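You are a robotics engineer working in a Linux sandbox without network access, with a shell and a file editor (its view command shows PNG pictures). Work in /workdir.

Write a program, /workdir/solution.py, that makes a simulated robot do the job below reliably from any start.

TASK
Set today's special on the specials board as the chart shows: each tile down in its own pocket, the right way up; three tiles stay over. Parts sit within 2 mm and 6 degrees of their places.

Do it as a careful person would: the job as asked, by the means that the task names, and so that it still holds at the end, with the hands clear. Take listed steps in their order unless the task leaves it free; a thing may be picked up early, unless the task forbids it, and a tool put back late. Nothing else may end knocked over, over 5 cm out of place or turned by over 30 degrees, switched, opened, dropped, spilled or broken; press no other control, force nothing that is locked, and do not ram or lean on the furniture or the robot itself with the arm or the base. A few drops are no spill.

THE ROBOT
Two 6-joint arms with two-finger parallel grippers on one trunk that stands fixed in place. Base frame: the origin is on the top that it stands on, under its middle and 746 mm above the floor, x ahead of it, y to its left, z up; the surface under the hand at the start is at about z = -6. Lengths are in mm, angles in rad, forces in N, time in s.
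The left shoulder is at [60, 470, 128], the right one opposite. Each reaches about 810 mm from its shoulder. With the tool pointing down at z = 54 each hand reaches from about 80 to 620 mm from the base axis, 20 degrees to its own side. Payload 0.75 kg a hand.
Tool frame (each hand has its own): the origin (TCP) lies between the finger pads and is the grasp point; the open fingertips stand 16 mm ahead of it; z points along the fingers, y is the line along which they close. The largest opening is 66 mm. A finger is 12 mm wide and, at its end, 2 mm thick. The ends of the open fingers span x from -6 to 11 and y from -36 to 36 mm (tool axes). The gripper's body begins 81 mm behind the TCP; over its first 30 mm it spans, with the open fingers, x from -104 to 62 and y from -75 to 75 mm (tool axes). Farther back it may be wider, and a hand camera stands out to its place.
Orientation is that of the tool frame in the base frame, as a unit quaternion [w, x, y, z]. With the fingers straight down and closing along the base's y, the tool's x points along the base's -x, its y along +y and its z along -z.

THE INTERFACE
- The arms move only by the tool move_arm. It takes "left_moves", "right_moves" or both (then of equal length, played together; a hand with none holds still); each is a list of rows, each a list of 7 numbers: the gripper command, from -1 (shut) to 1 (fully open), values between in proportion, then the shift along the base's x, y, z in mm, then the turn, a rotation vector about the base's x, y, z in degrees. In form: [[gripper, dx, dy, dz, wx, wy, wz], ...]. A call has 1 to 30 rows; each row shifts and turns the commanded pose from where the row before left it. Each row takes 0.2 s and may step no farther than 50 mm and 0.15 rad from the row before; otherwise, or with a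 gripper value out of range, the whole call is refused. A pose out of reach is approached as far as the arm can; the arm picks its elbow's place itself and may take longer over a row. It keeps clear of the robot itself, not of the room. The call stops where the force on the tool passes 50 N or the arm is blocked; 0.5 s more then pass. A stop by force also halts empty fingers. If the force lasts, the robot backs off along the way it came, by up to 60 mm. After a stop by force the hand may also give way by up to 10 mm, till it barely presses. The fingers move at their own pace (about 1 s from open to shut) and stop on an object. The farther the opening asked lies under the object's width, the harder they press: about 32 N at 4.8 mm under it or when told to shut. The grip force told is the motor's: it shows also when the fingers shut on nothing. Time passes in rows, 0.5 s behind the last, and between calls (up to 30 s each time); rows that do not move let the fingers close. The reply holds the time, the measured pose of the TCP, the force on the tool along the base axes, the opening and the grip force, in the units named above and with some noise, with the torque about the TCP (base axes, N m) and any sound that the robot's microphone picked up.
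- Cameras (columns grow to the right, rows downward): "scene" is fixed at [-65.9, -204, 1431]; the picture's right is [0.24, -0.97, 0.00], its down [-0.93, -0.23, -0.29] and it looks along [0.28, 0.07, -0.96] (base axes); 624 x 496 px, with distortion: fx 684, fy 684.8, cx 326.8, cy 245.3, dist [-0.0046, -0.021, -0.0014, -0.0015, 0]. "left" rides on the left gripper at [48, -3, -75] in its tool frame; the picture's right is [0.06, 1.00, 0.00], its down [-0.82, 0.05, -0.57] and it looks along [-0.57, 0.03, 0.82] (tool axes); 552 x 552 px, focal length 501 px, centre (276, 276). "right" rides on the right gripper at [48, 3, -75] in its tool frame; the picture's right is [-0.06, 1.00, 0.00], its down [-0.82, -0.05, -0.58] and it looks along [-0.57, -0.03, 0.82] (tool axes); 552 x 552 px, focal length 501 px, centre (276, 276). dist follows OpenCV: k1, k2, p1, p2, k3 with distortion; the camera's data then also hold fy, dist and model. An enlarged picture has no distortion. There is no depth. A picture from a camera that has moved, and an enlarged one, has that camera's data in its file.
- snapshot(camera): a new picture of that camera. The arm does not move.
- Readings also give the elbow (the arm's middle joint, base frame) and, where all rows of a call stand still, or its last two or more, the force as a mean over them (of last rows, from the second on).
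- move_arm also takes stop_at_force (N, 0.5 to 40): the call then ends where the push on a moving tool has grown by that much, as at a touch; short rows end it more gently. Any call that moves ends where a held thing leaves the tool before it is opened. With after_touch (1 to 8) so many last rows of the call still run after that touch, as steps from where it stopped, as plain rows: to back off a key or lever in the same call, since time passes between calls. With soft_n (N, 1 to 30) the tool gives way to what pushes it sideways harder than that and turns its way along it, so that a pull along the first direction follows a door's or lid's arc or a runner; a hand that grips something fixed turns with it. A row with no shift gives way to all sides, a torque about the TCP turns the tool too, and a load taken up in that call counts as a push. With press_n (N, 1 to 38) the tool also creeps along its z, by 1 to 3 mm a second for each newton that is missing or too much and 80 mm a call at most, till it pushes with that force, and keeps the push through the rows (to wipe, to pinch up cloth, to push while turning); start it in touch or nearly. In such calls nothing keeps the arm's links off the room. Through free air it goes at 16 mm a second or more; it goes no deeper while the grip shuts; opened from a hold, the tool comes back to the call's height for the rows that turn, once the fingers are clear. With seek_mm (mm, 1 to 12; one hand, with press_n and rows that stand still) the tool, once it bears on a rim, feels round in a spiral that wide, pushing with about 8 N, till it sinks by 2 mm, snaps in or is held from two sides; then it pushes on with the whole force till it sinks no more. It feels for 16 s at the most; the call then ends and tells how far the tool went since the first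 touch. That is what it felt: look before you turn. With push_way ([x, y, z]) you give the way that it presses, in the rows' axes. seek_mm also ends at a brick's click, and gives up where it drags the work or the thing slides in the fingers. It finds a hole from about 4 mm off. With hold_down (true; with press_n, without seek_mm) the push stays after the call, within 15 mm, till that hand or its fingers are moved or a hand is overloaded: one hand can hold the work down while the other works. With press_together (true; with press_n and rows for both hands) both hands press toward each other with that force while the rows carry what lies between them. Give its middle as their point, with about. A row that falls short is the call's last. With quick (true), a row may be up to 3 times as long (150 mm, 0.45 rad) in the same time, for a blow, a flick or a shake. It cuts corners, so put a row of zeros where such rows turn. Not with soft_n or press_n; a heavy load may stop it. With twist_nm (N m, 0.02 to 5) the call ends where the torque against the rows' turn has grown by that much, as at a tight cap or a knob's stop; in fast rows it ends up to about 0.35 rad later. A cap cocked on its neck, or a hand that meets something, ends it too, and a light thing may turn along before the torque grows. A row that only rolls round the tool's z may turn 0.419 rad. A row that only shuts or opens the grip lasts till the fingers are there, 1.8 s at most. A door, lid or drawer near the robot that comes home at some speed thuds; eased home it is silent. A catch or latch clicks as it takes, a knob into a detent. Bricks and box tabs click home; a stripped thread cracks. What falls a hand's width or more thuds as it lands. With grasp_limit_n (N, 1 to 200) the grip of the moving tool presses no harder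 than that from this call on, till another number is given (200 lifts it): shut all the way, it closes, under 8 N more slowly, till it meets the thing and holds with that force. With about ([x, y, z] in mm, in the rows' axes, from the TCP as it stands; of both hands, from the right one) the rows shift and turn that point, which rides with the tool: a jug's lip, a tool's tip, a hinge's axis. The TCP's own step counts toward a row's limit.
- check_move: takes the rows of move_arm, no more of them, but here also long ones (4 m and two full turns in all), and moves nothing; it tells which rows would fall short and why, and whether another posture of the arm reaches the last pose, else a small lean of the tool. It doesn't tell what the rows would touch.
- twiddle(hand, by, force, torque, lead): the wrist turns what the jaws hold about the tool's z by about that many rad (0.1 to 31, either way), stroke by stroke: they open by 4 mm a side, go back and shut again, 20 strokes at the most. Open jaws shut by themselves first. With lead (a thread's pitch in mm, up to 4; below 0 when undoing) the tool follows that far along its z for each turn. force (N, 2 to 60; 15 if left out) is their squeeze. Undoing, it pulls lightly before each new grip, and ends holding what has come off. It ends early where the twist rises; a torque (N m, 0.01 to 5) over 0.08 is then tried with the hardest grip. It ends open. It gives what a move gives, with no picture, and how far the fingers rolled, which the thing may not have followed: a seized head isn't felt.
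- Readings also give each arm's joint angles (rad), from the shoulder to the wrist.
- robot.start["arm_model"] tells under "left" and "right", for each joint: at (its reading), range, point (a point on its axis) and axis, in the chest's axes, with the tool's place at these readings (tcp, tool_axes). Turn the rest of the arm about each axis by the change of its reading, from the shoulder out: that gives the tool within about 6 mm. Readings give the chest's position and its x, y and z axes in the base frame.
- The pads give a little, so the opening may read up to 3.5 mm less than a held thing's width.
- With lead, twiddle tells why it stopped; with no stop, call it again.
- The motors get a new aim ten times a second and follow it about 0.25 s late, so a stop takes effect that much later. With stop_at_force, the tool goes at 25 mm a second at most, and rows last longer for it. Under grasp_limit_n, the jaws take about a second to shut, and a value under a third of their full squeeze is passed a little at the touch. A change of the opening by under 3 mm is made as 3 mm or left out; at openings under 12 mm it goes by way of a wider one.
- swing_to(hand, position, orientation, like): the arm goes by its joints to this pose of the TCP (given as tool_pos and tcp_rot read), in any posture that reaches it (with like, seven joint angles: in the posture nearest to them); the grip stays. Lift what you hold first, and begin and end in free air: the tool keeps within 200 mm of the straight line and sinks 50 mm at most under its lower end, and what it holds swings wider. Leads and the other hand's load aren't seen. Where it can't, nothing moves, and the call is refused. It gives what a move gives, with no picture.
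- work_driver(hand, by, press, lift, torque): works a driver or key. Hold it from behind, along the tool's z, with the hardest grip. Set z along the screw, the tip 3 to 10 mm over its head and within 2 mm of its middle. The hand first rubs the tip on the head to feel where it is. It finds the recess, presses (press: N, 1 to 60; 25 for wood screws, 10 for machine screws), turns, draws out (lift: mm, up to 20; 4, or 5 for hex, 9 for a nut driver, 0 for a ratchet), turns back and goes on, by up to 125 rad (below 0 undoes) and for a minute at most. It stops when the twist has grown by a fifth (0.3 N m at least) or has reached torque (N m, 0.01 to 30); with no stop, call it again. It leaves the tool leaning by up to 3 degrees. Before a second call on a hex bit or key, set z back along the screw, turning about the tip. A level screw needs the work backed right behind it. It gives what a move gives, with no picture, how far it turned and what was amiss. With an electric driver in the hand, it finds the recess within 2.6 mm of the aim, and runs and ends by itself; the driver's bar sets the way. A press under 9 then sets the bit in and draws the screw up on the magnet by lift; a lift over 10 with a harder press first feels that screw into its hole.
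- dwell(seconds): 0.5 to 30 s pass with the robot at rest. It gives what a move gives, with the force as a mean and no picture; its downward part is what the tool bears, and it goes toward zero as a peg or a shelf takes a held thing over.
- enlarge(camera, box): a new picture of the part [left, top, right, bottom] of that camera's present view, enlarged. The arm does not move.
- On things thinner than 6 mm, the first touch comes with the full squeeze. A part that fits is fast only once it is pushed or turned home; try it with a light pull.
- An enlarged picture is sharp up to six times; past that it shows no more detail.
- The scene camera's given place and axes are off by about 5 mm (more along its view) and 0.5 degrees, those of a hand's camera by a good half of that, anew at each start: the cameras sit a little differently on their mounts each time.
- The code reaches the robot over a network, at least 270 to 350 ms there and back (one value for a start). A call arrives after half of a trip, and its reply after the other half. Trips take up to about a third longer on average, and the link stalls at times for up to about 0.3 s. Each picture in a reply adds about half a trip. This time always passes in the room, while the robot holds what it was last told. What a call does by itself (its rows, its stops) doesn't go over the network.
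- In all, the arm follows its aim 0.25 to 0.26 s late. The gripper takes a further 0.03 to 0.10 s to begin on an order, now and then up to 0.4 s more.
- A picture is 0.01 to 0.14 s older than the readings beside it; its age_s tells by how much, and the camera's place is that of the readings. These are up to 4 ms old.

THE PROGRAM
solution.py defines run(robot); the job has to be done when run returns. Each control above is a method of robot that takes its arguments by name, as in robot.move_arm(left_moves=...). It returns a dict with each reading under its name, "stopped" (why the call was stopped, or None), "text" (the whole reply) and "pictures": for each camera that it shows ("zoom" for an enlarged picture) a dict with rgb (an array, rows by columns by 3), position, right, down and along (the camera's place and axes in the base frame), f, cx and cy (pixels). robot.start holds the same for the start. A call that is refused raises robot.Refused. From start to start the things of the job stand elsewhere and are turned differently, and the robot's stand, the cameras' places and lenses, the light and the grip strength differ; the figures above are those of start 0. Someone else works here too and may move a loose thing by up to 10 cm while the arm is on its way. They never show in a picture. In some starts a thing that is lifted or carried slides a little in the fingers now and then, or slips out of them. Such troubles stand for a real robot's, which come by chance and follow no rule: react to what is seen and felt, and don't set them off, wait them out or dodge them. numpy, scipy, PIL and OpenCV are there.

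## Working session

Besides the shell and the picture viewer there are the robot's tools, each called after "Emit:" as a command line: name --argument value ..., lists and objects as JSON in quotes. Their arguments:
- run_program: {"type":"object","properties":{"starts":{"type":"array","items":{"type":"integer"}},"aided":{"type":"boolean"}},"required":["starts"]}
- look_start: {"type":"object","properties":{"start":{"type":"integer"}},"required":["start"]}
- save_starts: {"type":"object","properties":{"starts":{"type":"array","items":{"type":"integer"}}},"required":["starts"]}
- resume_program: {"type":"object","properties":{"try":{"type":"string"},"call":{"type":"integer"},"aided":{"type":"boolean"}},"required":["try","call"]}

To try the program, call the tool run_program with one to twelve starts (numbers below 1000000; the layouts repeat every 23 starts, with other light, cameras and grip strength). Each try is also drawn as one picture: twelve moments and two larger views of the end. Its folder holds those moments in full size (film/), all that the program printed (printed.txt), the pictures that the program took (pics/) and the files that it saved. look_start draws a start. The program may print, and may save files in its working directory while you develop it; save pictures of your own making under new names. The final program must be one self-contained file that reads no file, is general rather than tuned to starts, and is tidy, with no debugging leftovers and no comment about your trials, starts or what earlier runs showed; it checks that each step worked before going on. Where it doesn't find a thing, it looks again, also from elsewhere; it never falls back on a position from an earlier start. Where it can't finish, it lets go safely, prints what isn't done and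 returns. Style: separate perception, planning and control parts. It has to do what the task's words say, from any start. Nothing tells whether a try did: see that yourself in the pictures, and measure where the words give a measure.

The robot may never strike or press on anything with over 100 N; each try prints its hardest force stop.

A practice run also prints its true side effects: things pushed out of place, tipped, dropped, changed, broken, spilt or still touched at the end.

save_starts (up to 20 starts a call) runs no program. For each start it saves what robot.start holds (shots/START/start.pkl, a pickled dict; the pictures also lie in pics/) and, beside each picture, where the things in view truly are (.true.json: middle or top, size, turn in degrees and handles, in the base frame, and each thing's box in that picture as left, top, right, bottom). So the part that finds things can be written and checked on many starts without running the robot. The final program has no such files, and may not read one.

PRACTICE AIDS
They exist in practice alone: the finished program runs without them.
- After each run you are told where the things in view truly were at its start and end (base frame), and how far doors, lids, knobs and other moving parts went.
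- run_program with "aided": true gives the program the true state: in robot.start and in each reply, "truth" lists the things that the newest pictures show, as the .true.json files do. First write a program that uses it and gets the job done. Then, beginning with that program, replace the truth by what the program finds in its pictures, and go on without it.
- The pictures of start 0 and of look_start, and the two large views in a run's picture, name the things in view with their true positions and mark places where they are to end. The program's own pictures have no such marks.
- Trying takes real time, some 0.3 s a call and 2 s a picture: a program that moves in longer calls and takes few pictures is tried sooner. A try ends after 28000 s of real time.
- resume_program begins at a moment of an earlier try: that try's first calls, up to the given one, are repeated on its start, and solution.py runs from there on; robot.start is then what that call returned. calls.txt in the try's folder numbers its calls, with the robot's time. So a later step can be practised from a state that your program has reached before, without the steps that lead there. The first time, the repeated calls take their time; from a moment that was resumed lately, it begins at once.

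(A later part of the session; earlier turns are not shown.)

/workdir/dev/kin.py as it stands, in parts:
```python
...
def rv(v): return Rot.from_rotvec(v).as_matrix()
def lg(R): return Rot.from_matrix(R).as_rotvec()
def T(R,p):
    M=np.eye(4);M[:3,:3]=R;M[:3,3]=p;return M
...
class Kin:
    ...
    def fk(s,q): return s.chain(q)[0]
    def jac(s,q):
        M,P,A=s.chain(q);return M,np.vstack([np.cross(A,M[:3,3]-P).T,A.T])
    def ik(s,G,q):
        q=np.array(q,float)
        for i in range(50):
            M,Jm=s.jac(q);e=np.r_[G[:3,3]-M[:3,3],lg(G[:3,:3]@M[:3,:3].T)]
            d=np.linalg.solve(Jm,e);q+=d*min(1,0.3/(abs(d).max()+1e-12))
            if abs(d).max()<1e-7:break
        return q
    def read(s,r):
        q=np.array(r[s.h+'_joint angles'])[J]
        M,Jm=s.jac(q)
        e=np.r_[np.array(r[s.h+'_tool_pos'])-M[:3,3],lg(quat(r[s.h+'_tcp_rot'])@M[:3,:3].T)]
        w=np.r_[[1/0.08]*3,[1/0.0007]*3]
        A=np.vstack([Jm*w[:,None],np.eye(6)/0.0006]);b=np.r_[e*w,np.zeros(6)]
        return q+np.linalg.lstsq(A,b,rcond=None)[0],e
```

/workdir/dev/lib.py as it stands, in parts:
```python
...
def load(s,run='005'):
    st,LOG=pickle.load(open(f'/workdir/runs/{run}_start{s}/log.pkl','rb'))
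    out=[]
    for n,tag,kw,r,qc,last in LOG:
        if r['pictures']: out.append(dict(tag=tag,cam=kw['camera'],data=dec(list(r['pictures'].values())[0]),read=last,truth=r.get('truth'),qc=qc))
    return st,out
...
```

View /workdir/start0/pics/000_scene.png

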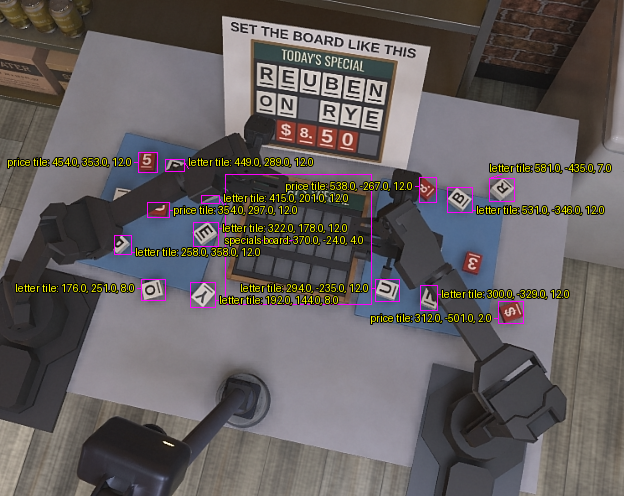

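View /workdir/start0/pics/000_left.png

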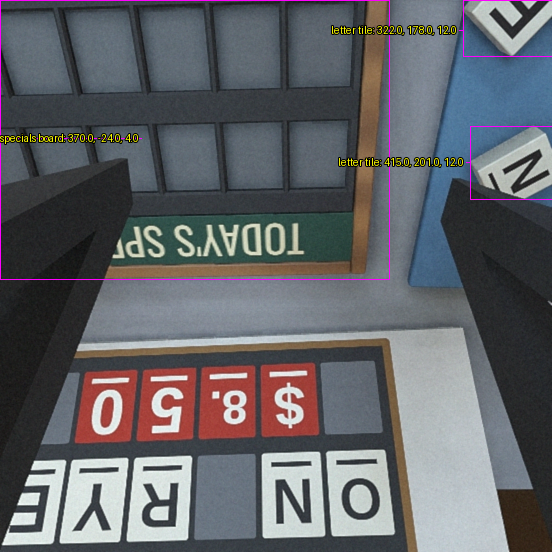

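```bash
cd /workdir && cat dev/fr.py dev/fr2.py dev/t_tile.py dev/t_faces.py; python -c "
import pickle
st=pickle.load(open('shots/0/start.pkl','rb'))
print(st.keys())
print(st['arm_model'])
print(st['text'])
"; ls runs runs/005_start0; cat shots/0/pics/*scene.true.json | head -c 2500
```

```text
import pickle,sys;sys.path.insert(0,'dev')
from kin import *
np.set_printoptions(suppress=True,linewidth=200,precision=1,formatter={'float':'{:6.1f}'.format})
st,LOG=pickle.load(open('runs/004_start0/log.pkl','rb'))
for h in ['left']:
    K=Kin(st,h);q0=None;E=[]
    for n,t,kw,r,c in LOG:
        if h+'_moves' not in kw: continue
        q,e=K.read(r);qc=K.ik(T(c[h][1],c[h][0]),q);E.append(e)
        if q0 is not None: print(t[-1:] or ' ','dcmd',(qc-qc0)*1e3,'dq',(q-q0)*1e3,'cmd-q',(qc-q)*1e3)
        q0,qc0=q,qc
    E=np.array(E);print((E.mean(0)*[1,1,1,1e3,1e3,1e3]).round(2).tolist(),(E.std(0)*[1,1,1,1e3,1e3,1e3]).round(2).tolist())
import pickle,sys;sys.path.insert(0,'dev')
from kin import *
np.set_printoptions(suppress=True,linewidth=200,formatter={'float':'{:7.2f}'.format})
st,LOG=pickle.load(open('runs/004_start0/log.pkl','rb'))
for h in ['left','right']:
    K=Kin(st,h);E=[];TQ=[]
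    for n,t,kw,r,c in LOG:
        if h+'_moves' not in kw or not t: continue
        q,e=K.read(r);qc=K.ik(T(c[h][1],c[h][0]),q)
        Jm=K.jac(q)[1];tq=Jm.T@np.r_[np.array(r[h+'_contact_force'])/1e3,r[h+'_torque']]
        E.append(qc-q);TQ.append(-tq)
    E=np.array(E);TQ=np.array(TQ)
    A=np.c_[E-E.mean(0),np.ones(len(E))];S=np.linalg.lstsq(A,TQ,rcond=None)[0]
    print(q);print(S.T);print('res',(TQ-A@S).std(0));print('sd',E.std(0)*1e3);print(TQ.min(0),TQ.max(0))
__name__='x'
exec(open('/workdir/dev/t_cal.py').read())
TXT=['REUBEN','ON RYE',' $850 ']
if not os.path.exists('dev/calres.pkl'): pickle.dump({k:solve(k,['board','off','mount'])[0] for k in DATA},open('dev/calres.pkl','wb'))
CR=pickle.load(open('dev/calres.pkl','rb'));ims=[];E=[]
for s in (0,6,11,13,21,8):
    st,P=load(s);ch=next(filter(None,(read_chart(Picture(e['data'])) for e in P if 'chart' in e['tag'])))
    nm={g:TXT[c[0]][c[1]] for c,g in ch.cells.items()};nm[None]='?'
    for e in P:
        if e['tag']!='tile':continue
        p=Picture(e['data']);K,mount,_,B=DATA[s,e['cam']];d=CR[s,e['cam']]
        p.camera=K.fk(K.ik(p.camera@inverse(mount),K.read(e['read'])[0])+d['off'])@nudged(mount,d['mount'])
        for f in find_faces(p,ch.glyphs):
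            if not f.glyph or np.linalg.norm(mapped(f.homography,[0,0])-[276,150])>170:continue
            t=time.time();m=measure_tile(p,f);t=time.time()-t
            if not m: print(s,nm[f.glyph],'NOFIT');continue
            c=apply(m.frame,[0,0,-8.5]);tr=min(things(e['truth']),key=lambda t:np.linalg.norm(c-t['centre']))
            er=np.r_[c-tr['centre']-d['board'][:3],(np.degrees(heading_of(m.frame))-tr['yaw']+180)%360-180,np.degrees(tilt_of(m.frame))-tr['tilt'],m.support]
            if abs(er[:2]).max()>20:continue
            E.append(er)
            if tr['tilt'] or abs(er[2])>2 or abs(er[4])>2:
                print(s,nm[f.glyph],er,tr['tilt'],round(np.linalg.norm(c-p.eye)),round(t,2))
                im=cv2.resize(p.rgb,None,fx=1.5,fy=1.5);dots(im,p.project(apply(m.frame,[x[0] for x in tile_edges(apply(inverse(m.frame),p.eye))]))*1.5+.25,(255,0,255));ims.append(cv2.getRectSubPix(im,(220,220),tuple(p.project(c)*1.5)))
print(len(E),np.mean(E,0),np.std(E,0));sheet(ims[:21],'a.png',7)
exec(open('/workdir/dev/lib.py').read())
TXT=['REUBEN','ON RYE',' $850 ']
ims=[];CH={}
for s in (0,6,11,13,21,8):
    st,P=load(s);ch=None
    for e in P:
        if e['tag'] in('zchart','hchart','chart'):
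            c=read_chart(Picture(e['data']))
            if c: print(s,e['tag'],len(c.cells),len(c.glyphs),c.corners(true_board(st)[2,3]-18)[:3].round().ravel())
            ch=ch or c
    if not ch: print(s,'NO CHART');ch=CH[0]
    CH[s]=ch
    nm={g:TXT[c[0]][c[1]] for c,g in ch.cells.items()};nm[None]='?'
    for e in P:
        if e['tag'] in('zleft','zright'):
            p=Picture(e['data']);t=time.time();F=find_faces(p,ch.glyphs)
            print(' ',e['tag'],round(time.time()-t,2),' '.join(f'{nm[f.glyph]}{int(f.mismatch*100)}' for f in F))
            for f in F:
                if f.mismatch>0.27:
                    im=sample(p.rgb,mapped(f.homography,plane_grid(np.arange(-20,20,.5),np.arange(25,-30,-.5))),0);cv2.putText(im,f'{nm[f.glyph]}{int(f.mismatch*100)}',(2,106),0,.5,(255,255,0));ims.append(im)
sheet(ims,'a.png',16)
dict_keys(['stopped', 'text', 'clock', 'left_tool_pos', 'left_tcp_rot', 'left_contact_force', 'left_torque', 'left_finger_gap', 'left_grip_force', 'left_joint angles', 'left_elbow', 'right_tool_pos', 'right_tcp_rot', 'right_contact_force', 'right_torque', 'right_finger_gap', 'right_grip_force', 'right_joint angles', 'right_elbow', 'chest position', 'chest axes', 'pictures', 'arm_model'])
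{'left': {'at': [0.96377, 0.63146, 0.0, 0.6257, -0.00017, 1.91079, 0.95609], 'range': [[-3.05433, 3.05433], [-1.81514, 1.22173], [0.0, 0.0], [0.03491, 3.10669], [-3.05433, 3.05433], [-1.8326, 2.19911], [-3.05433, 3.05433]], 'point': [[60.0, 470.0, -48.0], [60.0, 470.0, 0.0], [60.0, 470.0, 0.0], [188.4, 285.0, 207.0], [296.9, 128.8, 268.7], [351.2, 50.6, 299.6], [349.6, 52.9, 194.9]], 'axis': [[0.0, 0.0, -1.0], [0.8214, 0.5704, 0.0], [0.0, 0.0, 0.0], [0.8214, 0.5704, 0.0], [-0.5425, 0.7813, -0.3085], [0.8214, 0.5704, 0.0001], [0.0149, -0.0217, 0.9997]], 'slides': [False, False, False, False, False, False, False], 'tcp': [348.3, 55.0, 99.9], 'tool_axes': [[-0.9999, 0.0068, 0.0143], [0.0072, 0.9997, 0.0216], [-0.0141, 0.0217, -0.9997]]}, 'right': {'at': [0.85469, -0.05707, 0.0, 1.40796, 0.0007, 1.81392, 0.85102], 'range': [[-3.05433, 3.05433], [-1.81514, 1.22173], [0.0, 0.0], [0.03491, 3.10669], [-3.05433, 3.05433], [-1.8326, 2.19911], [-3.05433, 3.05433]], 'point': [[60.0, -470.0, -48.0], [60.0, -470.0, 0.0], [60.0, -470.0, 0.0], [87.8, -438.1, 302.9], [215.9, -290.8, 346.6], [280.0, -217.2, 368.4], [278.3, -219.0, 263.7]], 'axis': [[0.0, 0.0, 1.0], [-0.7543, 0.6565, 0.0], [0.0, 0.0, 0.0], [-0.7543, 0.6565, 0.0], [0.6406, 0.7362, 0.2183], [-0.7544, 0.6564, 0.0007], [-0.0156, -0.0169, -0.9997]], 'slides': [False, False, False, False, False, False, False], 'tcp': [276.9, -220.6, 168.7], 'tool_axes': [[-0.9999, -0.0028, 0.0149], [-0.0031, 0.9999, -0.0169], [-0.0148, -0.0169, -0.9997]]}}
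clock: 0.0
left_tool_pos: [348.3, 55.1, 228.0]
left_tcp_rot: [-0.007, 0.003, 1.0, 0.011]
left_contact_force: [-0.8, 1.5, 0.2]
left_torque: [-0.04, -0.01, 0.01]
left_finger_gap: 66.0
left_grip_force: 0.1
left_joint angles: [0.963, 0.632, 0.0, 0.625, 0.0, 1.911, 0.956]
left_elbow: [188.1, 284.9, 335.1]
right_tool_pos: [276.8, -220.7, 296.6]
right_tcp_rot: [-0.008, -0.002, 1.0, -0.009]
right_contact_force: [0.0, 0.2, -0.3]
right_torque: [0.03, -0.01, 0.0]
right_finger_gap: 66.0
right_grip_force: 0.1
right_joint angles: [0.855, -0.058, 0.0, 1.408, 0.0, 1.813, 0.852]
right_elbow: [88.1, -438.1, 430.8]
chest position: [-0.1, 0.1, 128.1]
chest axes: [[1.0, 0.0, 0.0], [0.0, 1.0, 0.0], [0.0, 0.0, 1.0]]
runs:
004_start0
005_start0
005_start11
005_start13
005_start21
005_start6
005_start8

runs/005_start0:
calls.txt
film
film.png
log.pkl
pics
printed.txt
solution.py
{"time_s": 0.0, "things": [{"name": "specials board", "centre": [370.0, -24.0, 4.0], "size": [270.0, 256.0, 21.0], "yaw": -88.0, "tilt": 0, "foot_top_z": [-6.0, 15.0], "box": [225, 174, 371, 304]}, {"name": "letter tile", "centre": [258.0, 358.0, 12.0], "size": [34.0, 42.0, 17.0], "yaw": 150.0, "tilt": 0, "foot_top_z": [4.0, 21.0], "box": [114, 235, 131, 254]}, {"name": "letter tile", "centre": [449.0, 289.0, 12.0], "size": [34.0, 42.0, 17.0], "yaw": -94.0, "tilt": 0, "foot_top_z": [4.0, 21.0], "box": [165, 159, 184, 171]}, {"name": "letter tile", "centre": [294.0, -235.0, 12.0], "size": [34.0, 42.0, 17.0], "yaw": -6.0, "tilt": 0, "foot_top_z": [4.0, 21.0], "box": [375, 279, 399, 301]}, {"name": "letter tile", "centre": [531.0, -346.0, 12.0], "size": [34.0, 42.0, 17.0], "yaw": -26.0, "tilt": 0, "foot_top_z": [4.0, 21.0], "box": [447, 187, 472, 212]}, {"name": "letter tile", "centre": [322.0, 178.0, 12.0], "size": [34.0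, 42.0, 17.0], "yaw": -128.0, "tilt": 0, "foot_top_z": [4.0, 21.0], "box": [193, 222, 218, 246]}, {"name": "letter tile", "centre": [415.0, 201.0, 12.0], "size": [34.0, 42.0, 17.0], "yaw": 35.0, "tilt": 0, "foot_top_z": [4.0, 21.0], "box": [201, 195, 219, 203]}, {"name": "letter tile", "centre": [176.0, 251.0, 8.0], "size": [34.0, 42.0, 17.0], "yaw": 30.0, "tilt": 15, "foot_top_z": [-7.0, 23.0], "box": [141, 279, 165, 300]}, {"name": "letter tile", "centre": [300.0, -329.0, 12.0], "size": [34.0, 42.0, 17.0], "yaw": -98.0, "tilt": 0, "foot_top_z": [4.0, 21.0], "box": [420, 285, 437, 310]}, {"name": "letter tile", "centre": [581.0, -435.0, 7.0], "size": [34.0, 42.0, 17.0], "yaw": 57.0, "tilt": 14, "foot_top_z": [-7.0, 21.0], "box": [489, 178, 514, 201]}, {"name": "letter tile", "centre": [192.0, 144.0, 8.0], "size": [34.0, 42.0, 17.0], "yaw": 66.0, "tilt": 23, "foot_top_z": [-7.0, 22.0], "box": [190, 282, 215, 307]}, {"name": "letter tile", "centre": [392.0, -313.0, 12.0], "size": [34.0, 42.0, 17.0], "yaw": -89.0, "tilt": 0, "foot_top_z": [4.0, 21.0]}, {"name": "price tile", "centre": [312.0, -501.0, 2.0], "size": [34.0, 42.0, 17.0], "yaw": 32.0, "tilt": 0, "foot_top_z": [-6.0, 11.0], "box": [498, 301, 523, 323]}, {"name": "price tile", "centre": [538.0, -267.0, 12.0], "size": [34.0, 42.0, 17.0], "yaw": -29.0, "tilt": 0, "foot_top_z": [4.0, 21.0], "box": [419, 177, 436, 202]}, {"name": "price tile", "centre": [454.0, 353.0, 12.0], "size": [34.0, 42.0, 17.0], "yaw": -78.0, "tilt": 0, "foot_top_z": [4.0, 21.0], "box": [138, 152, 157, 172]}, {"nam
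```

```bash
cd /workdir && cat > dev/exp3_tail.py <<'EOF'
import pickle,time
LOG=[]
DOWN=np.diag([-1.,1,-1])
def Z(a,t=0,u=0): return rv([0,0,np.radians(a)])@rv([0,-np.radians(t),0])@rv([np.radians(u),0,0])@DOWN
def run(robot):
    st=robot.start
    K={h:Kin(st,h) for h in('left','right')}
    qc={h:K[h].ik(T(DOWN,np.array(st[h+'_tool_pos'])+[0,0,4]),K[h].at) for h in K}
    def rows_of(h,qs,g):
        Ts=[K[h].fk(q) for q in [qc[h],*qs]]
        return [[g,*(b[:3,3]-a[:3,3]),*np.degrees(lg(b[:3,:3]@a[:3,:3].T))] for a,b in zip(Ts,Ts[1:])]
    def play(h,qs,tag,g=1,extra=None,**kw):
        rows=rows_of(h,qs,g);qc[h]=qs[-1].copy()
        for i in range(0,len(rows),30): r=robot.move_arm(**{h+'_moves':rows[i:i+30]},**kw)
        q=K[h].read(r)[0];LOG.append((tag,h,qc[h].copy(),q,r,extra));return q
    def goq(h,q,tag=''):
        n=1
        while True:
            qs=[qc[h]+(q-qc[h])*(i+1)/n for i in range(n)]
            if all(np.linalg.norm(r[1:4])<45 and np.linalg.norm(r[4:])<8.3 for r in rows_of(h,qs,1)):break
            n+=1
        return play(h,qs,tag)
    def solve(h,p,R):
        k=K[h];s=1 if h=='left' else -1
        w=np.array(p)-200*R[:,2]-k.pt[1]
        q=k.ik(T(R,p),[-s*np.arctan2(w[1],w[0]),0.4,1.2,0,1.5,qc[h][5]])
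        q[5]=(q[5]+np.pi)%(2*np.pi)-np.pi
        return q
    def swing(h,q,tag):
        M=K[h].fk(q);x=Rot.from_matrix(M[:3,:3]).as_quat()
        r=robot.swing_to(hand=h,position=M[:3,3].tolist(),orientation=[x[3],*x[:3]],like=np.insert(q,2,0).tolist())
        qc[h]=q.copy();LOG.append((tag,h,q.copy(),K[h].read(r)[0],r,None))
    H=np.array([6,13,10,3,3,5])*1e-3
    def dither(h,c,tag,n=8,hold=1,a0=1.8,a1=0.5,extra=None):
        qs=[c+H*a*(-1)**i for i,a in enumerate(np.linspace(a0,a1,n)) for _ in range(hold)]+[c]
        return play(h,qs,tag,extra=extra)
    for h,s in (('left',1),('right',-1)):
        goq(h,solve(h,[40,s*290,250],Z(-s*150)),'park');dither(h,qc[h],'d_park',hold=2)
        swing(h,qc[h],'swing');play(h,[qc[h]],'still');dither(h,qc[h],'d_swing',hold=2)
    rng=np.random.default_rng(1)
    h,s='left',1
    q0=solve(h,[370,80,70],Z(-90));goq(h,q0,'go')
    for j in range(6):
        dither(h,q0,'d',hold=2)
        for v in np.r_[np.arange(0.6,2.3,0.2),np.arange(0.8,-1.1,-0.2)]:
            play(h,[q0+np.eye(6)[j]*H[j]*v],f'ramp{j}')
    for name,kw in dict(A=dict(n=8,hold=1,a0=2.2),B=dict(n=8,hold=2),C=dict(n=16,hold=1,a0=2.5),D=dict(n=14,hold=2)).items():
        for i in range(12):
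            M=K[h].fk(q0);M[:3,3]+=rng.normal(0,2,3)
            dither(h,K[h].ik(M,q0),'dith'+name,**kw)
    M=K[h].fk(q0);M[:3,3]+=[0,0,100];q1=K[h].ik(M,q0)
    play(h,[q0+(q1-q0)*(i+1)/5 for i in range(5)],'stop',stop_at_force=0.5)
    qc[h]=LOG[-1][3].copy()
    play(h,[qc[h]],'still');dither(h,qc[h],'d_stop',hold=2)
    pickle.dump((st,LOG),open('log.pkl','wb'))
EOF
cat dev/kin.py dev/exp3_tail.py > solution.py
```

```text
(no output)
```

Emit:
run_program --starts '[0,6]'

```text
start 0: the program crashed; ended at 269 s after 156 calls; force stops 0; side effects: none; picture: runs/006_start0/film.png
truly, at the start (base frame, mm): specials board middle [370.0, -24.0, 4.0], turned -88.0 degrees; letter tile middle [258.0, 358.0, 12.0], turned 150.0 degrees; letter tile middle [449.0, 289.0, 12.0], turned -94.0 degrees; letter tile middle [294.0, -235.0, 12.0], turned -6.0 degrees; letter tile middle [531.0, -346.0, 12.0], turned -26.0 degrees; letter tile middle [322.0, 178.0, 12.0], turned -128.0 degrees; letter tile middle [415.0, 201.0, 12.0], turned 35.0 degrees; letter tile middle [176.0, 251.0, 8.0], turned 30.0 degrees; letter tile middle [300.0, -329.0, 12.0], turned -98.0 degrees; letter tile middle [581.0, -435.0, 7.0], turned 57.0 degrees; letter tile middle [192.0, 144.0, 8.0], turned 66.0 degrees; letter tile middle [392.0, -313.0, 12.0], turned -89.0 degrees; price tile middle [312.0, -501.0, 2.0], turned 32.0 degrees; price tile middle [538.0, -267.0, 12.0], turned -29.0 degrees; price tile middle [454.0, 353.0, 12.0], turned -78.0 degrees; price tile middle [354.0, 297.0, 12.0], turned -172.0 degrees
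truly, at the end (base frame, mm): specials board middle [370.0, -24.0, 4.0], turned -88.0 degrees; letter tile middle [258.0, 358.0, 12.0], turned 150.0 degrees; letter tile middle [449.0, 289.0, 12.0], turned -94.0 degrees; letter tile middle [294.0, -235.0, 12.0], turned -6.0 degrees; letter tile middle [531.0, -346.0, 12.0], turned -26.0 degrees; letter tile middle [322.0, 178.0, 12.0], turned -128.0 degrees; letter tile middle [415.0, 201.0, 12.0], turned 35.0 degrees; letter tile middle [176.0, 251.0, 8.0], turned 30.0 degrees; letter tile middle [300.0, -329.0, 12.0], turned -98.0 degrees; letter tile middle [581.0, -435.0, 7.0], turned 57.0 degrees; letter tile middle [192.0, 144.0, 8.0], turned 66.0 degrees; letter tile middle [392.0, -313.0, 12.0], turned -89.0 degrees; price tile middle [312.0, -501.0, 2.0], turned 32.0 degrees; price tile middle [538.0, -267.0, 12.0], turned -29.0 degrees; price tile middle [454.0, 353.0, 12.0], turned -78.0 degrees; price tile middle [354.0, 297.0, 12.0], turned -172.0 degrees
Traceback (most recent call last):
  File "solution.py", line 88, in run
    dither(h,K[h].ik(M,q0),'dith'+name,**kw)
    ~~~~~~^^^^^^^^^^^^^^^^^^^^^^^^^^^^^^^^^^
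  File "solution.py", line 74, in dither
    return play(h,qs,tag,extra=extra)
  File "solution.py", line 52, in play
    for i in range(0,len(rows),30): r=robot.move_arm(**{h+'_moves':rows[i:i+30]},**kw)
                                      ~~~~~~~~~~~~~~^^^^^^^^^^^^^^^^^^^^^^^^^^^^^^^^^^
Refused: row 2 steps farther than a row can; nothing moved

start 6: the program crashed; ended at 260 s after 156 calls; force stops 0; side effects: none; picture: runs/006_start6/film.png
truly, at the start (base frame, mm): specials board middle [360.0, 49.0, 7.0], turned -92.0 degrees; letter tile middle [355.0, 547.0, 11.0], turned -119.0 degrees; letter tile middle [567.0, 383.0, 12.0], turned 30.0 degrees; letter tile middle [275.0, -162.0, 15.0], turned -12.0 degrees; letter tile middle [417.0, -327.0, 15.0], turned 74.0 degrees; letter tile middle [390.0, 268.0, 15.0], turned 96.0 degrees; letter tile middle [483.0, 267.0, 15.0], turned 162.0 degrees; letter tile middle [297.0, 432.0, 15.0], turned 96.0 degrees; letter tile middle [267.0, -287.0, 15.0], turned 84.0 degrees; letter tile middle [406.0, -420.0, 5.0], turned -14.0 degrees; letter tile middle [293.0, 337.0, 15.0], turned -125.0 degrees; letter tile middle [363.0, -251.0, 15.0], turned -95.0 degrees; price tile middle [269.0, -425.0, 5.0], turned 11.0 degrees; price tile middle [506.0, -155.0, 15.0], turned 18.0 degrees; price tile middle [486.0, 488.0, 15.0], turned 66.0 degrees; price tile middle [398.0, 389.0, 15.0], turned 180.0 degrees
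truly, at the end (base frame, mm): specials board middle [360.0, 49.0, 7.0], turned -92.0 degrees; letter tile middle [355.0, 547.0, 11.0], turned -119.0 degrees; letter tile middle [567.0, 383.0, 12.0], turned 30.0 degrees; letter tile middle [275.0, -162.0, 15.0], turned -12.0 degrees; letter tile middle [417.0, -327.0, 15.0], turned 74.0 degrees; letter tile middle [390.0, 268.0, 15.0], turned 96.0 degrees; letter tile middle [483.0, 267.0, 15.0], turned 162.0 degrees; letter tile middle [297.0, 432.0, 15.0], turned 96.0 degrees; letter tile middle [267.0, -287.0, 15.0], turned 84.0 degrees; letter tile middle [406.0, -420.0, 5.0], turned -14.0 degrees; letter tile middle [293.0, 337.0, 15.0], turned -125.0 degrees; letter tile middle [363.0, -251.0, 15.0], turned -95.0 degrees; price tile middle [269.0, -425.0, 5.0], turned 11.0 degrees; price tile middle [506.0, -155.0, 15.0], turned 18.0 degrees; price tile middle [486.0, 488.0, 15.0], turned 66.0 degrees; price tile middle [398.0, 389.0, 15.0], turned 180.0 degrees
Traceback (most recent call last):
  File "solution.py", line 88, in run
    dither(h,K[h].ik(M,q0),'dith'+name,**kw)
    ~~~~~~^^^^^^^^^^^^^^^^^^^^^^^^^^^^^^^^^^
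  File "solution.py", line 74, in dither
    return play(h,qs,tag,extra=extra)
  File "solution.py", line 52, in play
    for i in range(0,len(rows),30): r=robot.move_arm(**{h+'_moves':rows[i:i+30]},**kw)
                                      ~~~~~~~~~~~~~~^^^^^^^^^^^^^^^^^^^^^^^^^^^^^^^^^^
Refused: row 2 steps farther than a row can; nothing moved
```

```bash
cd /workdir && sed -i 's/A=dict(n=8,hold=1,a0=2.2)/A=dict(n=8,hold=1,a0=1.7)/; s/C=dict(n=16,hold=1,a0=2.5)/C=dict(n=16,hold=1,a0=1.7)/; s/^def run(robot):/def run(robot):\n    try: run2(robot)\n    finally: pickle.dump((robot.start,LOG),open("log.pkl","wb"))\ndef run2(robot):/' dev/exp3_tail.py && cat dev/kin.py dev/exp3_tail.py > solution.py
```

```text
(no output)
```

Emit:
run_program --starts '[0,6]' --aided true

```text
start 0: the program ran to its end; ended at 407 s after 182 calls; force stops 0; side effects: none; picture: runs/007_start0/film.png
truly, at the start (base frame, mm): specials board middle [370.0, -24.0, 4.0], turned -88.0 degrees; letter tile middle [258.0, 358.0, 12.0], turned 150.0 degrees; letter tile middle [449.0, 289.0, 12.0], turned -94.0 degrees; letter tile middle [294.0, -235.0, 12.0], turned -6.0 degrees; letter tile middle [531.0, -346.0, 12.0], turned -26.0 degrees; letter tile middle [322.0, 178.0, 12.0], turned -128.0 degrees; letter tile middle [415.0, 201.0, 12.0], turned 35.0 degrees; letter tile middle [176.0, 251.0, 8.0], turned 30.0 degrees; letter tile middle [300.0, -329.0, 12.0], turned -98.0 degrees; letter tile middle [581.0, -435.0, 7.0], turned 57.0 degrees; letter tile middle [192.0, 144.0, 8.0], turned 66.0 degrees; letter tile middle [392.0, -313.0, 12.0], turned -89.0 degrees; price tile middle [312.0, -501.0, 2.0], turned 32.0 degrees; price tile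 middle [538.0, -267.0, 12.0], turned -29.0 degrees; price tile middle [454.0, 353.0, 12.0], turned -78.0 degrees; price tile middle [354.0, 297.0, 12.0], turned -172.0 degrees
truly, at the end (base frame, mm): specials board middle [370.0, -24.0, 4.0], turned -88.0 degrees; letter tile middle [258.0, 358.0, 12.0], turned 150.0 degrees; letter tile middle [449.0, 289.0, 12.0], turned -94.0 degrees; letter tile middle [294.0, -235.0, 12.0], turned -6.0 degrees; letter tile middle [531.0, -346.0, 12.0], turned -26.0 degrees; letter tile middle [322.0, 178.0, 12.0], turned -128.0 degrees; letter tile middle [415.0, 201.0, 12.0], turned 35.0 degrees; letter tile middle [176.0, 251.0, 8.0], turned 30.0 degrees; letter tile middle [300.0, -329.0, 12.0], turned -98.0 degrees; letter tile middle [581.0, -435.0, 7.0], turned 57.0 degrees; letter tile middle [192.0, 144.0, 8.0], turned 66.0 degrees; letter tile middle [392.0, -313.0, 12.0], turned -89.0 degrees; price tile middle [312.0, -501.0, 2.0], turned 32.0 degrees; price tile middle [538.0, -267.0, 12.0], turned -29.0 degrees; price tile middle [454.0, 353.0, 12.0], turned -78.0 degrees; price tile middle [354.0, 297.0, 12.0], turned -172.0 degrees

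start 6: the program ran to its end; ended at 397 s after 182 calls; force stops 0; side effects: none; picture: runs/007_start6/film.png
truly, at the start (base frame, mm): specials board middle [360.0, 49.0, 7.0], turned -92.0 degrees; letter tile middle [355.0, 547.0, 11.0], turned -119.0 degrees; letter tile middle [567.0, 383.0, 12.0], turned 30.0 degrees; letter tile middle [275.0, -162.0, 15.0], turned -12.0 degrees; letter tile middle [417.0, -327.0, 15.0], turned 74.0 degrees; letter tile middle [390.0, 268.0, 15.0], turned 96.0 degrees; letter tile middle [483.0, 267.0, 15.0], turned 162.0 degrees; letter tile middle [297.0, 432.0, 15.0], turned 96.0 degrees; letter tile middle [267.0, -287.0, 15.0], turned 84.0 degrees; letter tile middle [406.0, -420.0, 5.0], turned -14.0 degrees; letter tile middle [293.0, 337.0, 15.0], turned -125.0 degrees; letter tile middle [363.0, -251.0, 15.0], turned -95.0 degrees; price tile middle [269.0, -425.0, 5.0], turned 11.0 degrees; price tile middle [506.0, -155.0, 15.0], turned 18.0 degrees; price tile middle [486.0, 488.0, 15.0], turned 66.0 degrees; price tile middle [398.0, 389.0, 15.0], turned 180.0 degrees
truly, at the end (base frame, mm): specials board middle [360.0, 49.0, 7.0], turned -92.0 degrees; letter tile middle [355.0, 547.0, 11.0], turned -119.0 degrees; letter tile middle [567.0, 383.0, 12.0], turned 30.0 degrees; letter tile middle [275.0, -162.0, 15.0], turned -12.0 degrees; letter tile middle [417.0, -327.0, 15.0], turned 74.0 degrees; letter tile middle [390.0, 268.0, 15.0], turned 96.0 degrees; letter tile middle [483.0, 267.0, 15.0], turned 162.0 degrees; letter tile middle [297.0, 432.0, 15.0], turned 96.0 degrees; letter tile middle [267.0, -287.0, 15.0], turned 84.0 degrees; letter tile middle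 [406.0, -420.0, 5.0], turned -14.0 degrees; letter tile middle [293.0, 337.0, 15.0], turned -125.0 degrees; letter tile middle [363.0, -251.0, 15.0], turned -95.0 degrees; price tile middle [269.0, -425.0, 5.0], turned 11.0 degrees; price tile middle [506.0, -155.0, 15.0], turned 18.0 degrees; price tile middle [486.0, 488.0, 15.0], turned 66.0 degrees; price tile middle [398.0, 389.0, 15.0], turned 180.0 degrees
```

```bash
cd /workdir && cat > dev/fr3.py <<'EOF'
import pickle,sys;sys.path.insert(0,'dev')
from kin import *
np.set_printoptions(suppress=True,linewidth=220,formatter={'float':'{:5.1f}'.format})
for s in (0,6):
    st,LOG=pickle.load(open(f'runs/007_start{s}/log.pkl','rb'));K=Kin(st,'left')
    print('== start',s)
    for tag,h,qc,q,r,x in LOG:
        if not tag.startswith(('ramp','dith')): print(f'{tag:8}{h:6}',(qc-q)*1e3,r['stopped'])
    for j in range(6):
        L=[e for e in LOG if e[0]==f'ramp{j}'];i=LOG.index(L[0]) if False else [k for k,e in enumerate(LOG) if e[0]==f'ramp{j}'][0]
        q0=LOG[i-1][3]
        print('j',j,'cmd',np.array([e[2][j]-q0[j] for e in L])*1e3);print('      q',np.array([e[3][j]-q0[j] for e in L])*1e3,'others',np.ptp([e[3] for e in L],axis=0)*1e3)
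    for n in 'ABCD':
        L=[e for e in LOG if e[0]=='dith'+n];E=np.array([e[2]-e[3] for e in L])*1e3;P=np.array([K.fk(e[2])[:3,3]-K.fk(e[3])[:3,3] for e in L])
        print(n,E.mean(0),E.std(0),P.std(0).round(2).tolist())
EOF
python dev/fr3.py
```

```text
== start 0
park    left   [  2.4 -13.6  29.3   1.4 -27.1  -2.6] None
d_park  left   [ -4.6  -9.7  16.0   1.7 -25.0   3.9] None
swing   left   [ -5.0  -6.9  -1.2   1.2  -2.7   4.5] None
still   left   [ -5.0  -7.0  -1.4   1.2  -2.6   4.5] None
d_swing left   [ -3.3  -4.9 -11.5   2.0   1.0   1.9] None
park    right  [  1.9 -10.2   7.7   2.2  -9.2  -8.7] None
d_park  right  [ -2.9  -1.6  -2.1   4.5  -5.1   1.2] None
swing   right  [ -2.9  -1.0  -2.2   4.3  -2.4   1.1] None
still   right  [ -2.9  -1.0  -2.2   4.3  -2.4   1.1] None
d_swing right  [  1.0  -4.7  -8.3   0.7   2.7   1.8] None
go      left   [ -0.1  -6.6 -22.5   1.2   0.8   4.9] None
d       left   [ -0.7 -23.5  -3.5   2.0  -1.0  -3.0] None
d       left   [ -0.7 -23.3 -12.5   2.6   4.6  -0.8] None
d       left   [ -2.2 -24.0  -7.3   1.0   0.2   1.2] None
d       left   [  0.2 -22.0 -10.1  -0.8   4.6   1.8] None
d       left   [ -1.7 -23.8  -4.9  -1.0   0.8  -0.7] None
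d       left   [ -0.6 -20.6 -12.3  -0.2   8.2   2.0] None
stop    left   [  4.2 -73.4 -264.1  -0.2 302.0   6.8] stopped in row 1 (left hand): the force on the tool changed by as much as was asked; the commanded pose now lies on the row's line, as far along as the tool got
still   left   [  0.0   0.0   0.0   0.0   0.0   0.0] None
d_stop  left   [  1.7  -2.6  -6.9   1.4  13.1   4.6] None
j 0 cmd [  2.9   4.1   5.3   6.5   7.7   8.9  10.1  11.3  12.5   4.1   2.9   1.7   0.5  -0.7  -1.9  -3.1  -4.3  -5.5  -6.7]
      q [  0.0   0.1   0.3   0.2   1.2   1.7   2.2   5.1   5.5   5.4   5.3   5.3   5.8   5.8   2.6   2.5   0.4   0.4  -0.9] others [  6.7   0.6   0.9   1.1   3.5   5.0]
j 1 cmd [-15.5 -12.9 -10.3  -7.7  -5.1  -2.5   0.1   2.7   5.3 -12.9 -15.5 -18.1 -20.7 -23.3 -25.9 -28.5 -31.1 -33.7 -36.3]
      q [ -0.2   0.7   0.1  -0.1   6.6   6.8   6.8  11.3  14.4  14.4  14.8  14.6  14.7  14.8   7.7   7.8   4.5   2.7   2.1] others [  1.4  15.1   4.7   2.0  13.3   1.5]
j 2 cmd [ -1.3   0.7   2.7   4.7   6.7   8.7  10.7  12.7  14.7   0.7  -1.3  -3.3  -5.3  -7.3  -9.3 -11.3 -13.3 -15.3 -17.3]
      q [  6.1   6.2   6.1   5.8   8.3   8.4   8.2  15.4  15.2  15.4   8.3   8.7   8.7   7.1   6.3   5.7   2.0   1.1  -3.4] others [  0.8   0.6  18.9   1.9  13.9   3.8]
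j 3 cmd [  1.0   1.6   2.2   2.8   3.4   4.0   4.6   5.2   5.8   1.6   1.0   0.4  -0.2  -0.8  -1.4  -2.0  -2.6  -3.2  -3.8]
      q [ -1.1  -1.1  -1.1  -1.1  -1.1  -0.7  -0.7  -0.7  -0.7  -0.7  -0.7  -0.7  -0.7  -0.7  -0.8  -0.8  -0.8  -0.8  -0.8] others [  0.1   0.1   0.4   0.4   0.8   1.3]
j 4 cmd [  2.6   3.2   3.8   4.4   5.0   5.6   6.2   6.8   7.4   3.2   2.6   2.0   1.4   0.8   0.2  -0.4  -1.0  -1.6  -2.2]
      q [  3.1   3.1   3.1   3.1   3.1   2.0   1.9   1.9   1.9   2.0   2.0   2.0   2.0   2.0   2.0   3.3   3.4   3.3   3.3] others [  0.1   0.2   0.6   0.1   1.4   0.1]
j 5 cmd [  5.0   6.0   7.0   8.0   9.0  10.0  11.0  12.0  13.0   6.0   5.0   4.0   3.0   2.0   1.0   0.0  -1.0  -2.0  -3.0]
      q [  2.3   2.3   2.4   2.4   2.4   2.4   2.4   2.4   2.4   2.4   2.4   2.4   2.4   2.4   2.4   1.3   1.4   1.4   1.4] others [  0.6   0.4   2.3   1.1  11.8   1.0]
A [ -1.9 -21.5 -11.3   0.8   2.0   0.1] [  1.8   3.2   1.8   0.9   2.1   1.6] [0.59, 0.88, 1.28]
B [ -1.2 -18.4 -12.7   1.0   1.2   0.2] [  1.4   1.5   2.6   1.0   3.3   2.1] [0.65, 0.63, 0.98]
C [ -1.8 -18.0 -17.8   1.3   2.2   2.6] [  1.3   3.8   1.8   0.9   3.0   1.1] [0.6, 0.82, 1.74]
D [ -0.6 -16.7 -18.3  -0.0   3.2   3.1] [  0.8   1.6   1.7   1.0   3.6   2.2] [0.7, 0.64, 0.89]
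== start 6
park    left   [  4.6 -11.8  23.0   1.1 -21.8   2.0] None
d_park  left   [  3.5  -7.1  14.7   0.8 -20.2   4.9] None
swing   left   [  3.9  -6.7  -0.4   0.6  -4.1   5.0] None
still   left   [  3.9  -6.2  -1.4   0.6  -2.8   5.0] None
d_swing left   [  1.4   1.1  -9.0   1.5  -1.0  -2.7] None
park    right  [  5.1 -13.0  13.5  -0.3 -16.1  -5.0] None
d_park  right  [ -5.0  -0.4   1.4   2.7 -12.8  -2.8] None
swing   right  [ -5.0  -1.2   0.1   2.8  -4.1  -2.9] None
still   right  [ -5.2  -1.2   0.2   2.6  -4.1  -3.0] None
d_swing right  [  1.1  -3.1  -9.5  -1.0   2.1   2.4] None
go      left   [ -3.1  -4.2 -23.2   1.5  -2.4   3.7] None
d       left   [ -1.3 -19.8 -10.8   2.9   4.4  -5.2] None
d       left   [ -0.8 -20.1  -6.0   2.2   0.9  -4.3] None
d       left   [  0.6 -21.9 -11.1   2.1   2.4  -0.2] None
d       left   [ -0.1 -19.2 -11.4   2.8   4.2   0.0] None
d       left   [ -0.3 -23.6  -8.6   1.9   2.3   1.8] None
d       left   [ -0.1 -21.7  -7.0  -1.0  -1.0   1.6] None
stop    left   [  3.7 -70.4 -260.7   1.5 306.7   9.8] stopped in row 1 (left hand): the force on the tool changed by as much as was asked; the commanded pose now lies on the row's line, as far along as the tool got
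still   left   [ -0.1  -0.1   0.2  -0.0   0.1  -0.0] None
d_stop  left   [  2.2  -1.4  -6.6  -2.1   3.4   1.7] None
j 0 cmd [  2.3   3.5   4.7   5.9   7.1   8.3   9.5  10.7  11.9   3.5   2.3   1.1  -0.1  -1.3  -2.5  -3.7  -4.9  -6.1  -7.3]
      q [ -0.0  -0.0   0.1   1.3   2.3   3.4   4.7   6.6   6.6   6.5   6.5   6.5   6.6   6.6   5.0   1.7   1.1   0.5  -2.2] others [  8.8   1.2   1.5   1.5   5.5   4.1]
j 1 cmd [-12.3  -9.7  -7.1  -4.5  -1.9   0.7   3.3   5.9   8.5  -9.7 -12.3 -14.9 -17.5 -20.1 -22.7 -25.3 -27.9 -30.5 -33.1]
      q [  0.4   0.2   0.5   2.6   2.9  12.2  14.0  14.8  16.3  16.2  16.4  16.7  16.7  16.5  14.9  12.7   4.1   4.3   4.2] others [  0.7  16.4   1.5   3.5  12.6   0.6]
j 2 cmd [ -5.1  -3.1  -1.1   0.9   2.9   4.9   6.9   8.9  10.9  -3.1  -5.1  -7.1  -9.1 -11.1 -13.1 -15.1 -17.1 -19.1 -21.1]
      q [  0.0   4.2   4.9   5.7   5.7  10.0  12.4  14.3  14.3   5.2   5.0   5.4   3.5   3.4   3.0   2.7  -1.6  -5.7 -11.3] others [  0.7   1.2  25.6   4.4  13.0   1.5]
j 3 cmd [  4.6   5.2   5.8   6.4   7.0   7.6   8.2   8.8   9.4   5.2   4.6   4.0   3.4   2.8   2.2   1.6   1.0   0.4  -0.2]
      q [  0.0   5.1   5.6   6.4   6.4   6.4   6.4   6.4   6.4   6.4   6.4   6.4   6.4   6.3   6.3   6.4  -1.7  -1.7  -1.7] others [  0.5   0.4   0.7   8.1   5.7   0.5]
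j 4 cmd [  4.1   4.7   5.3   5.9   6.5   7.1   7.7   8.3   8.9   4.7   4.1   3.5   2.9   2.3   1.7   1.1   0.5  -0.1  -0.7]
      q [  3.1   3.1   3.1   3.1   3.1   3.1   3.1   3.1   3.1   5.1   5.1   5.1   6.5   3.8   3.8   3.8   3.8   3.8   3.8] others [  0.4   0.1   0.3   0.7   3.5   0.2]
j 5 cmd [  4.6   5.6   6.6   7.6   8.6   9.6  10.6  11.6  12.6   5.6   4.6   3.6   2.6   1.6   0.6  -0.4  -1.4  -2.4  -3.4]
      q [  0.0   4.3   4.3   4.3   4.3   4.3   4.3   4.3   4.3   4.3   4.3   4.3   4.3   4.3   4.3   4.3   4.3  -0.3  -0.3] others [  0.4   0.5   0.5   0.8   1.7   4.6]
A [ -1.4 -21.5 -14.0  -0.1   3.5   1.7] [  1.9   3.9   2.6   1.4   1.6   2.0] [0.97, 0.5, 1.39]
B [  0.5 -19.3 -14.3   0.9   2.4   2.0] [  1.0   1.2   3.0   1.4   1.9   2.2] [0.66, 0.64, 0.71]
C [ -1.4 -17.3 -17.7  -0.3   4.3   2.6] [  1.4   3.5   2.2   0.9   1.6   1.6] [0.86, 0.61, 1.73]
D [ -0.4 -16.6 -20.5   0.4   7.4   4.6] [  0.6   2.0   2.3   1.1   2.0   1.8] [0.64, 0.47, 0.81]
```

```bash
cd /workdir && cat > dev/fr4.py <<'EOF'
import pickle,sys;sys.path.insert(0,'dev')
from kin import *
f1=lambda v:' '.join(f'{x:5.1f}' for x in v);f2=lambda v:' '.join(f'{x:5.2f}' for x in v)
s=0
st,LOG=pickle.load(open(f'runs/007_start{s}/log.pkl','rb'));K=Kin(st,'left')
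q0=[e for e in LOG if e[0]=='go'][0][2]
for tag,h,qc,q,r,x in LOG:
    if tag in('ramp1','ramp2','ramp5','d'):
        tq=-K.jac(q)[1].T@np.r_[np.array(r[h+'_contact_force'])/1e3,r[h+'_torque']]
        print(f'{tag:5}',f'{(qc-q0).sum()*1e3:5.1f} |',f1((q-q0)*1e3),'|',f2(tq))
print(LOG[-4][4]['text'])
EOF
python dev/fr4.py
```

```text
d       0.0 |   0.7  23.5   3.5  -2.0   1.0   3.0 | -0.06  0.38  0.99  0.00  0.66 -0.05
d       0.0 |   0.7  23.3  12.5  -2.6  -4.6   0.8 |  0.03 -0.60  0.61 -0.01  0.70  0.05
ramp1   7.8 |   0.7  23.1  12.6  -2.6  -5.0   0.7 |  0.17  0.63  1.00  0.13  0.43 -0.01
ramp1  10.4 |   1.0  24.0  11.0  -2.5   0.7   0.2 | -0.02 -0.43 -2.39 -0.03 -1.65  0.01
ramp1  13.0 |   1.1  23.4  11.7  -2.8  -3.4  -0.3 | -0.03  0.34 -0.19 -0.06 -0.38 -0.01
ramp1  15.6 |   1.1  23.2  11.9  -2.9  -3.9  -0.2 |  0.45  0.74 -0.11  0.10 -0.51  0.00
ramp1  18.2 |   0.4  29.9  12.5  -1.9   4.8  -0.1 | -0.16 -0.53 -1.97  0.01 -1.39  0.01
ramp1  20.8 |   0.1  30.1  12.3  -1.5  -2.1  -0.3 |  0.15  0.31 -0.05  0.11 -0.24 -0.05
ramp1  23.4 |   0.2  30.1  12.4  -1.9  -3.4  -0.8 |  0.04 -0.35 -1.60  0.07 -1.18 -0.03
ramp1  26.0 |   0.4  34.6  11.9  -0.9   1.8   0.4 | -0.10 -0.86 -2.76  0.03 -1.78 -0.00
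ramp1  28.6 |  -0.2  37.7  10.9  -1.1  -0.1   0.2 | -0.35 -0.29 -1.17 -0.08 -0.86 -0.01
ramp1  10.4 |  -0.1  37.7  11.0  -1.5  -0.1   0.3 |  0.09 -0.96  0.36 -0.11  0.72 -0.05
ramp1   7.8 |   0.0  38.2  10.4  -2.2   1.6   0.4 |  0.03 -0.93  0.00 -0.08  0.50 -0.03
ramp1   5.2 |   0.8  37.9  10.9  -1.8   4.5   0.7 | -0.00 -1.62 -1.38 -0.05 -0.38 -0.03
ramp1   2.6 |   0.9  38.0  10.8  -1.7   3.1   0.7 | -0.28 -1.25  0.32 -0.06  0.81 -0.01
ramp1   0.0 |   0.7  38.1   8.1  -2.0   8.2   0.0 | -0.21 -2.18 -1.64 -0.03 -0.24 -0.00
ramp1  -2.6 |   1.1  31.0   8.1  -2.6  -0.8  -0.3 |  0.16 -0.27  2.01  0.00  1.68  0.02
ramp1  -5.2 |   1.0  31.1   7.9  -2.6   0.5  -0.3 |  0.13 -1.08  0.86  0.02  1.28 -0.02
ramp1  -7.8 |   0.5  27.8   8.1  -2.6   0.7   0.1 | -0.35 -0.87  1.46 -0.12  1.53 -0.05
ramp1 -10.4 |   0.4  26.0   8.2  -2.7   1.6   0.0 | -0.27 -0.99  1.08 -0.04  1.38 -0.00
ramp1 -13.0 |   0.4  25.4   8.5  -2.7   2.7   0.0 | -0.47 -2.04 -0.27 -0.15  0.76 -0.00
d       0.0 |   2.2  24.0   7.3  -1.0  -0.2  -1.2 | -0.08 -0.73 -0.04  0.10  0.35  0.09
ramp2   6.0 |   2.3  23.7  13.4  -1.0  -7.3  -1.1 |  0.09  0.71  2.73  0.16  1.80  0.10
ramp2   8.0 |   2.9  24.1  13.5  -1.6   1.9   2.1 |  0.08 -0.52 -0.67  0.03 -0.23  0.07
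ramp2  10.0 |   2.7  24.1  13.4  -1.5   0.6   2.6 | -0.01  0.68  1.86 -0.01  1.10  0.08
ramp2  12.0 |   2.7  24.3  13.1  -1.5   0.4   2.6 | -0.19  0.89  2.15 -0.05  1.25  0.12
ramp2  14.0 |   2.7  24.2  15.6  -1.0  -0.2   1.3 | -0.31  0.26  0.77 -0.20  0.51 -0.01
ramp2  16.0 |   2.5  24.0  15.7  -0.5   2.6   2.4 |  0.49  0.61  1.47  0.10  0.84 -0.05
ramp2  18.0 |   2.9  24.2  15.5  -1.5   1.2   2.1 | -0.30  1.41  2.63 -0.19  1.39 -0.04
ramp2  20.0 |   2.5  24.1  22.7  -1.5  -3.7   1.9 | -0.11  1.00  2.87 -0.11  1.75 -0.02
ramp2  22.0 |   2.5  24.3  22.5  -1.7   2.9   2.6 | -0.32 -0.36 -0.00 -0.23  0.22 -0.06
ramp2   8.0 |   2.3  24.2  22.8  -1.2  -0.5   2.4 |  0.15 -1.41 -1.92 -0.05 -0.83 -0.06
ramp2   6.0 |   2.1  23.9  15.6  -1.3   6.7   2.3 |  0.41 -1.75 -3.29  0.07 -1.77 -0.03
ramp2   4.0 |   2.4  23.6  16.0  -2.4   3.1   2.0 | -0.45 -1.60 -2.21 -0.23 -0.97 -0.03
ramp2   2.0 |   2.4  23.6  16.0  -2.4   3.1   2.0 |  0.15 -1.73 -2.36 -0.04 -1.04 -0.02
ramp2   0.0 |   2.3  23.8  14.4  -2.4   5.0   2.0 |  0.14 -1.21 -1.92 -0.06 -1.02 -0.07
ramp2  -2.0 |   2.2  24.1  13.6  -1.7  -2.1   2.4 | -0.53 -1.04 -0.60 -0.19 -0.07 -0.02
ramp2  -4.0 |   2.3  24.2  13.1  -1.7  -0.9   2.5 |  0.21 -1.65 -2.45  0.08 -1.14 -0.04
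ramp2  -6.0 |   2.5  23.9   9.3  -1.7   1.9   2.5 |  0.18 -1.59 -2.52  0.09 -1.23 -0.03
ramp2  -8.0 |   2.3  23.8   8.4  -1.0   3.4   2.3 | -0.00 -1.77 -2.58  0.02 -1.15 -0.02
ramp2 -10.0 |   2.6  23.8   3.9  -2.4   0.2   1.5 |  0.07 -0.71 -0.37  0.03 -0.02 -0.05
d       0.0 |  -0.2  22.0  10.1   0.8  -4.6  -1.8 | -0.17  0.29  1.51 -0.08  1.12 -0.02
d       0.0 |   1.7  23.8   4.9   1.0  -0.8   0.7 | -0.44  0.16  1.40 -0.18  1.12 -0.04
d       0.0 |   0.6  20.6  12.3   0.2  -8.2  -2.0 | -0.45  0.16  2.29 -0.18  1.75 -0.00
ramp5   3.0 |   0.5  20.5  12.6   0.5  -5.5   0.3 |  0.48  0.38  1.54  0.36  1.09  0.13
ramp5   4.0 |   0.5  20.5  12.6   0.5  -5.5   0.3 |  0.27  0.40  1.70  0.24  1.24  0.13
ramp5   5.0 |   0.8  20.5  12.3   0.8  -0.9   0.4 | -0.45 -1.49 -1.72 -0.02 -0.65  0.10
ramp5   6.0 |   0.8  20.5  12.3   0.8  -0.9   0.4 | -0.32 -1.03 -1.53  0.01 -0.68  0.10
ramp5   7.0 |   0.8  20.5  12.3   0.8  -0.9   0.4 | -0.04 -0.86 -1.33  0.08 -0.61  0.09
ramp5   8.0 |   0.8  20.5  12.3   0.8  -0.9   0.4 | -0.29 -0.82 -1.24  0.07 -0.54  0.14
ramp5   9.0 |   0.8  20.5  12.3   0.8  -0.9   0.4 | -0.47 -0.79 -1.22 -0.02 -0.55  0.11
ramp5  10.0 |   0.8  20.5  12.3   0.8  -0.9   0.4 | -0.08 -0.86 -1.28  0.12 -0.58  0.10
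ramp5  11.0 |   0.8  20.5  12.3   0.8  -0.9   0.4 | -0.16 -1.34 -1.57  0.08 -0.57  0.11
ramp5   4.0 |   0.8  20.5  12.3   0.8  -0.9   0.4 |  0.12 -1.32 -1.59  0.19 -0.58  0.13
ramp5   3.0 |   0.8  20.5  12.3   0.8  -0.9   0.4 | -0.48 -1.11 -1.43  0.02 -0.55  0.11
ramp5   2.0 |   0.8  20.5  12.3   0.8  -0.9   0.4 | -0.13 -1.09 -1.41  0.10 -0.56  0.12
ramp5   1.0 |   0.8  20.5  12.3   0.8  -0.9   0.4 | -0.06 -1.37 -1.58  0.09 -0.55  0.08
ramp5   0.0 |   0.8  20.5  12.3   0.8  -0.9   0.4 | -0.40 -1.16 -1.56  0.01 -0.64  0.11
ramp5  -1.0 |   0.8  20.5  12.3   0.8  -0.9   0.4 | -0.17 -1.18 -1.81  0.06 -0.84  0.08
ramp5  -2.0 |   0.9  20.9  10.7  -0.1   6.4  -0.7 |  0.15 -1.19 -2.33  0.07 -1.33 -0.03
ramp5  -3.0 |   1.1  20.7  10.3  -0.3   1.1  -0.6 | -0.04 -0.59 -0.83 -0.12 -0.47 -0.03
ramp5  -4.0 |   1.1  20.7  10.3  -0.3   1.1  -0.6 | -0.10 -0.44 -0.20 -0.11 -0.00 -0.02
ramp5  -5.0 |   1.1  20.7  10.3  -0.3   1.1  -0.6 | -0.23 -0.45 -0.52 -0.17 -0.27  0.00
clock: 400.6
left_tool_pos: [369.6, 83.5, 54.9]
left_tcp_rot: [-0.014, 0.708, 0.706, 0.002]
left_contact_force: [2.7, -4.5, 0.1]
left_torque: [-0.02, -0.01, 0.06]
left_finger_gap: 66.0
left_grip_force: 0.0
left_joint angles: [0.895, 0.583, 0.0, 1.295, -0.002, 1.292, -0.679]
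left_elbow: [193.9, 301.9, 346.2]
right_tool_pos: [40.5, -290.2, 246.8]
right_tcp_rot: [0.005, 0.966, -0.258, 0.002]
right_contact_force: [-0.2, -1.0, -0.2]
right_torque: [0.14, -0.02, 0.0]
right_finger_gap: 66.0
right_grip_force: 0.1
right_joint angles: [1.681, -0.581, 0.0, 2.035, 0.0, 1.698, -0.939]
right_elbow: [73.0, -583.9, 411.1]
left joints allow a turn about the tool's z of: [2.269, -3.665]
chest position: [-0.1, 0.1, 128.1]
chest axes: [[1.0, 0.0, 0.0], [0.0, 1.0, 0.0], [0.0, 0.0, 1.0]]
```

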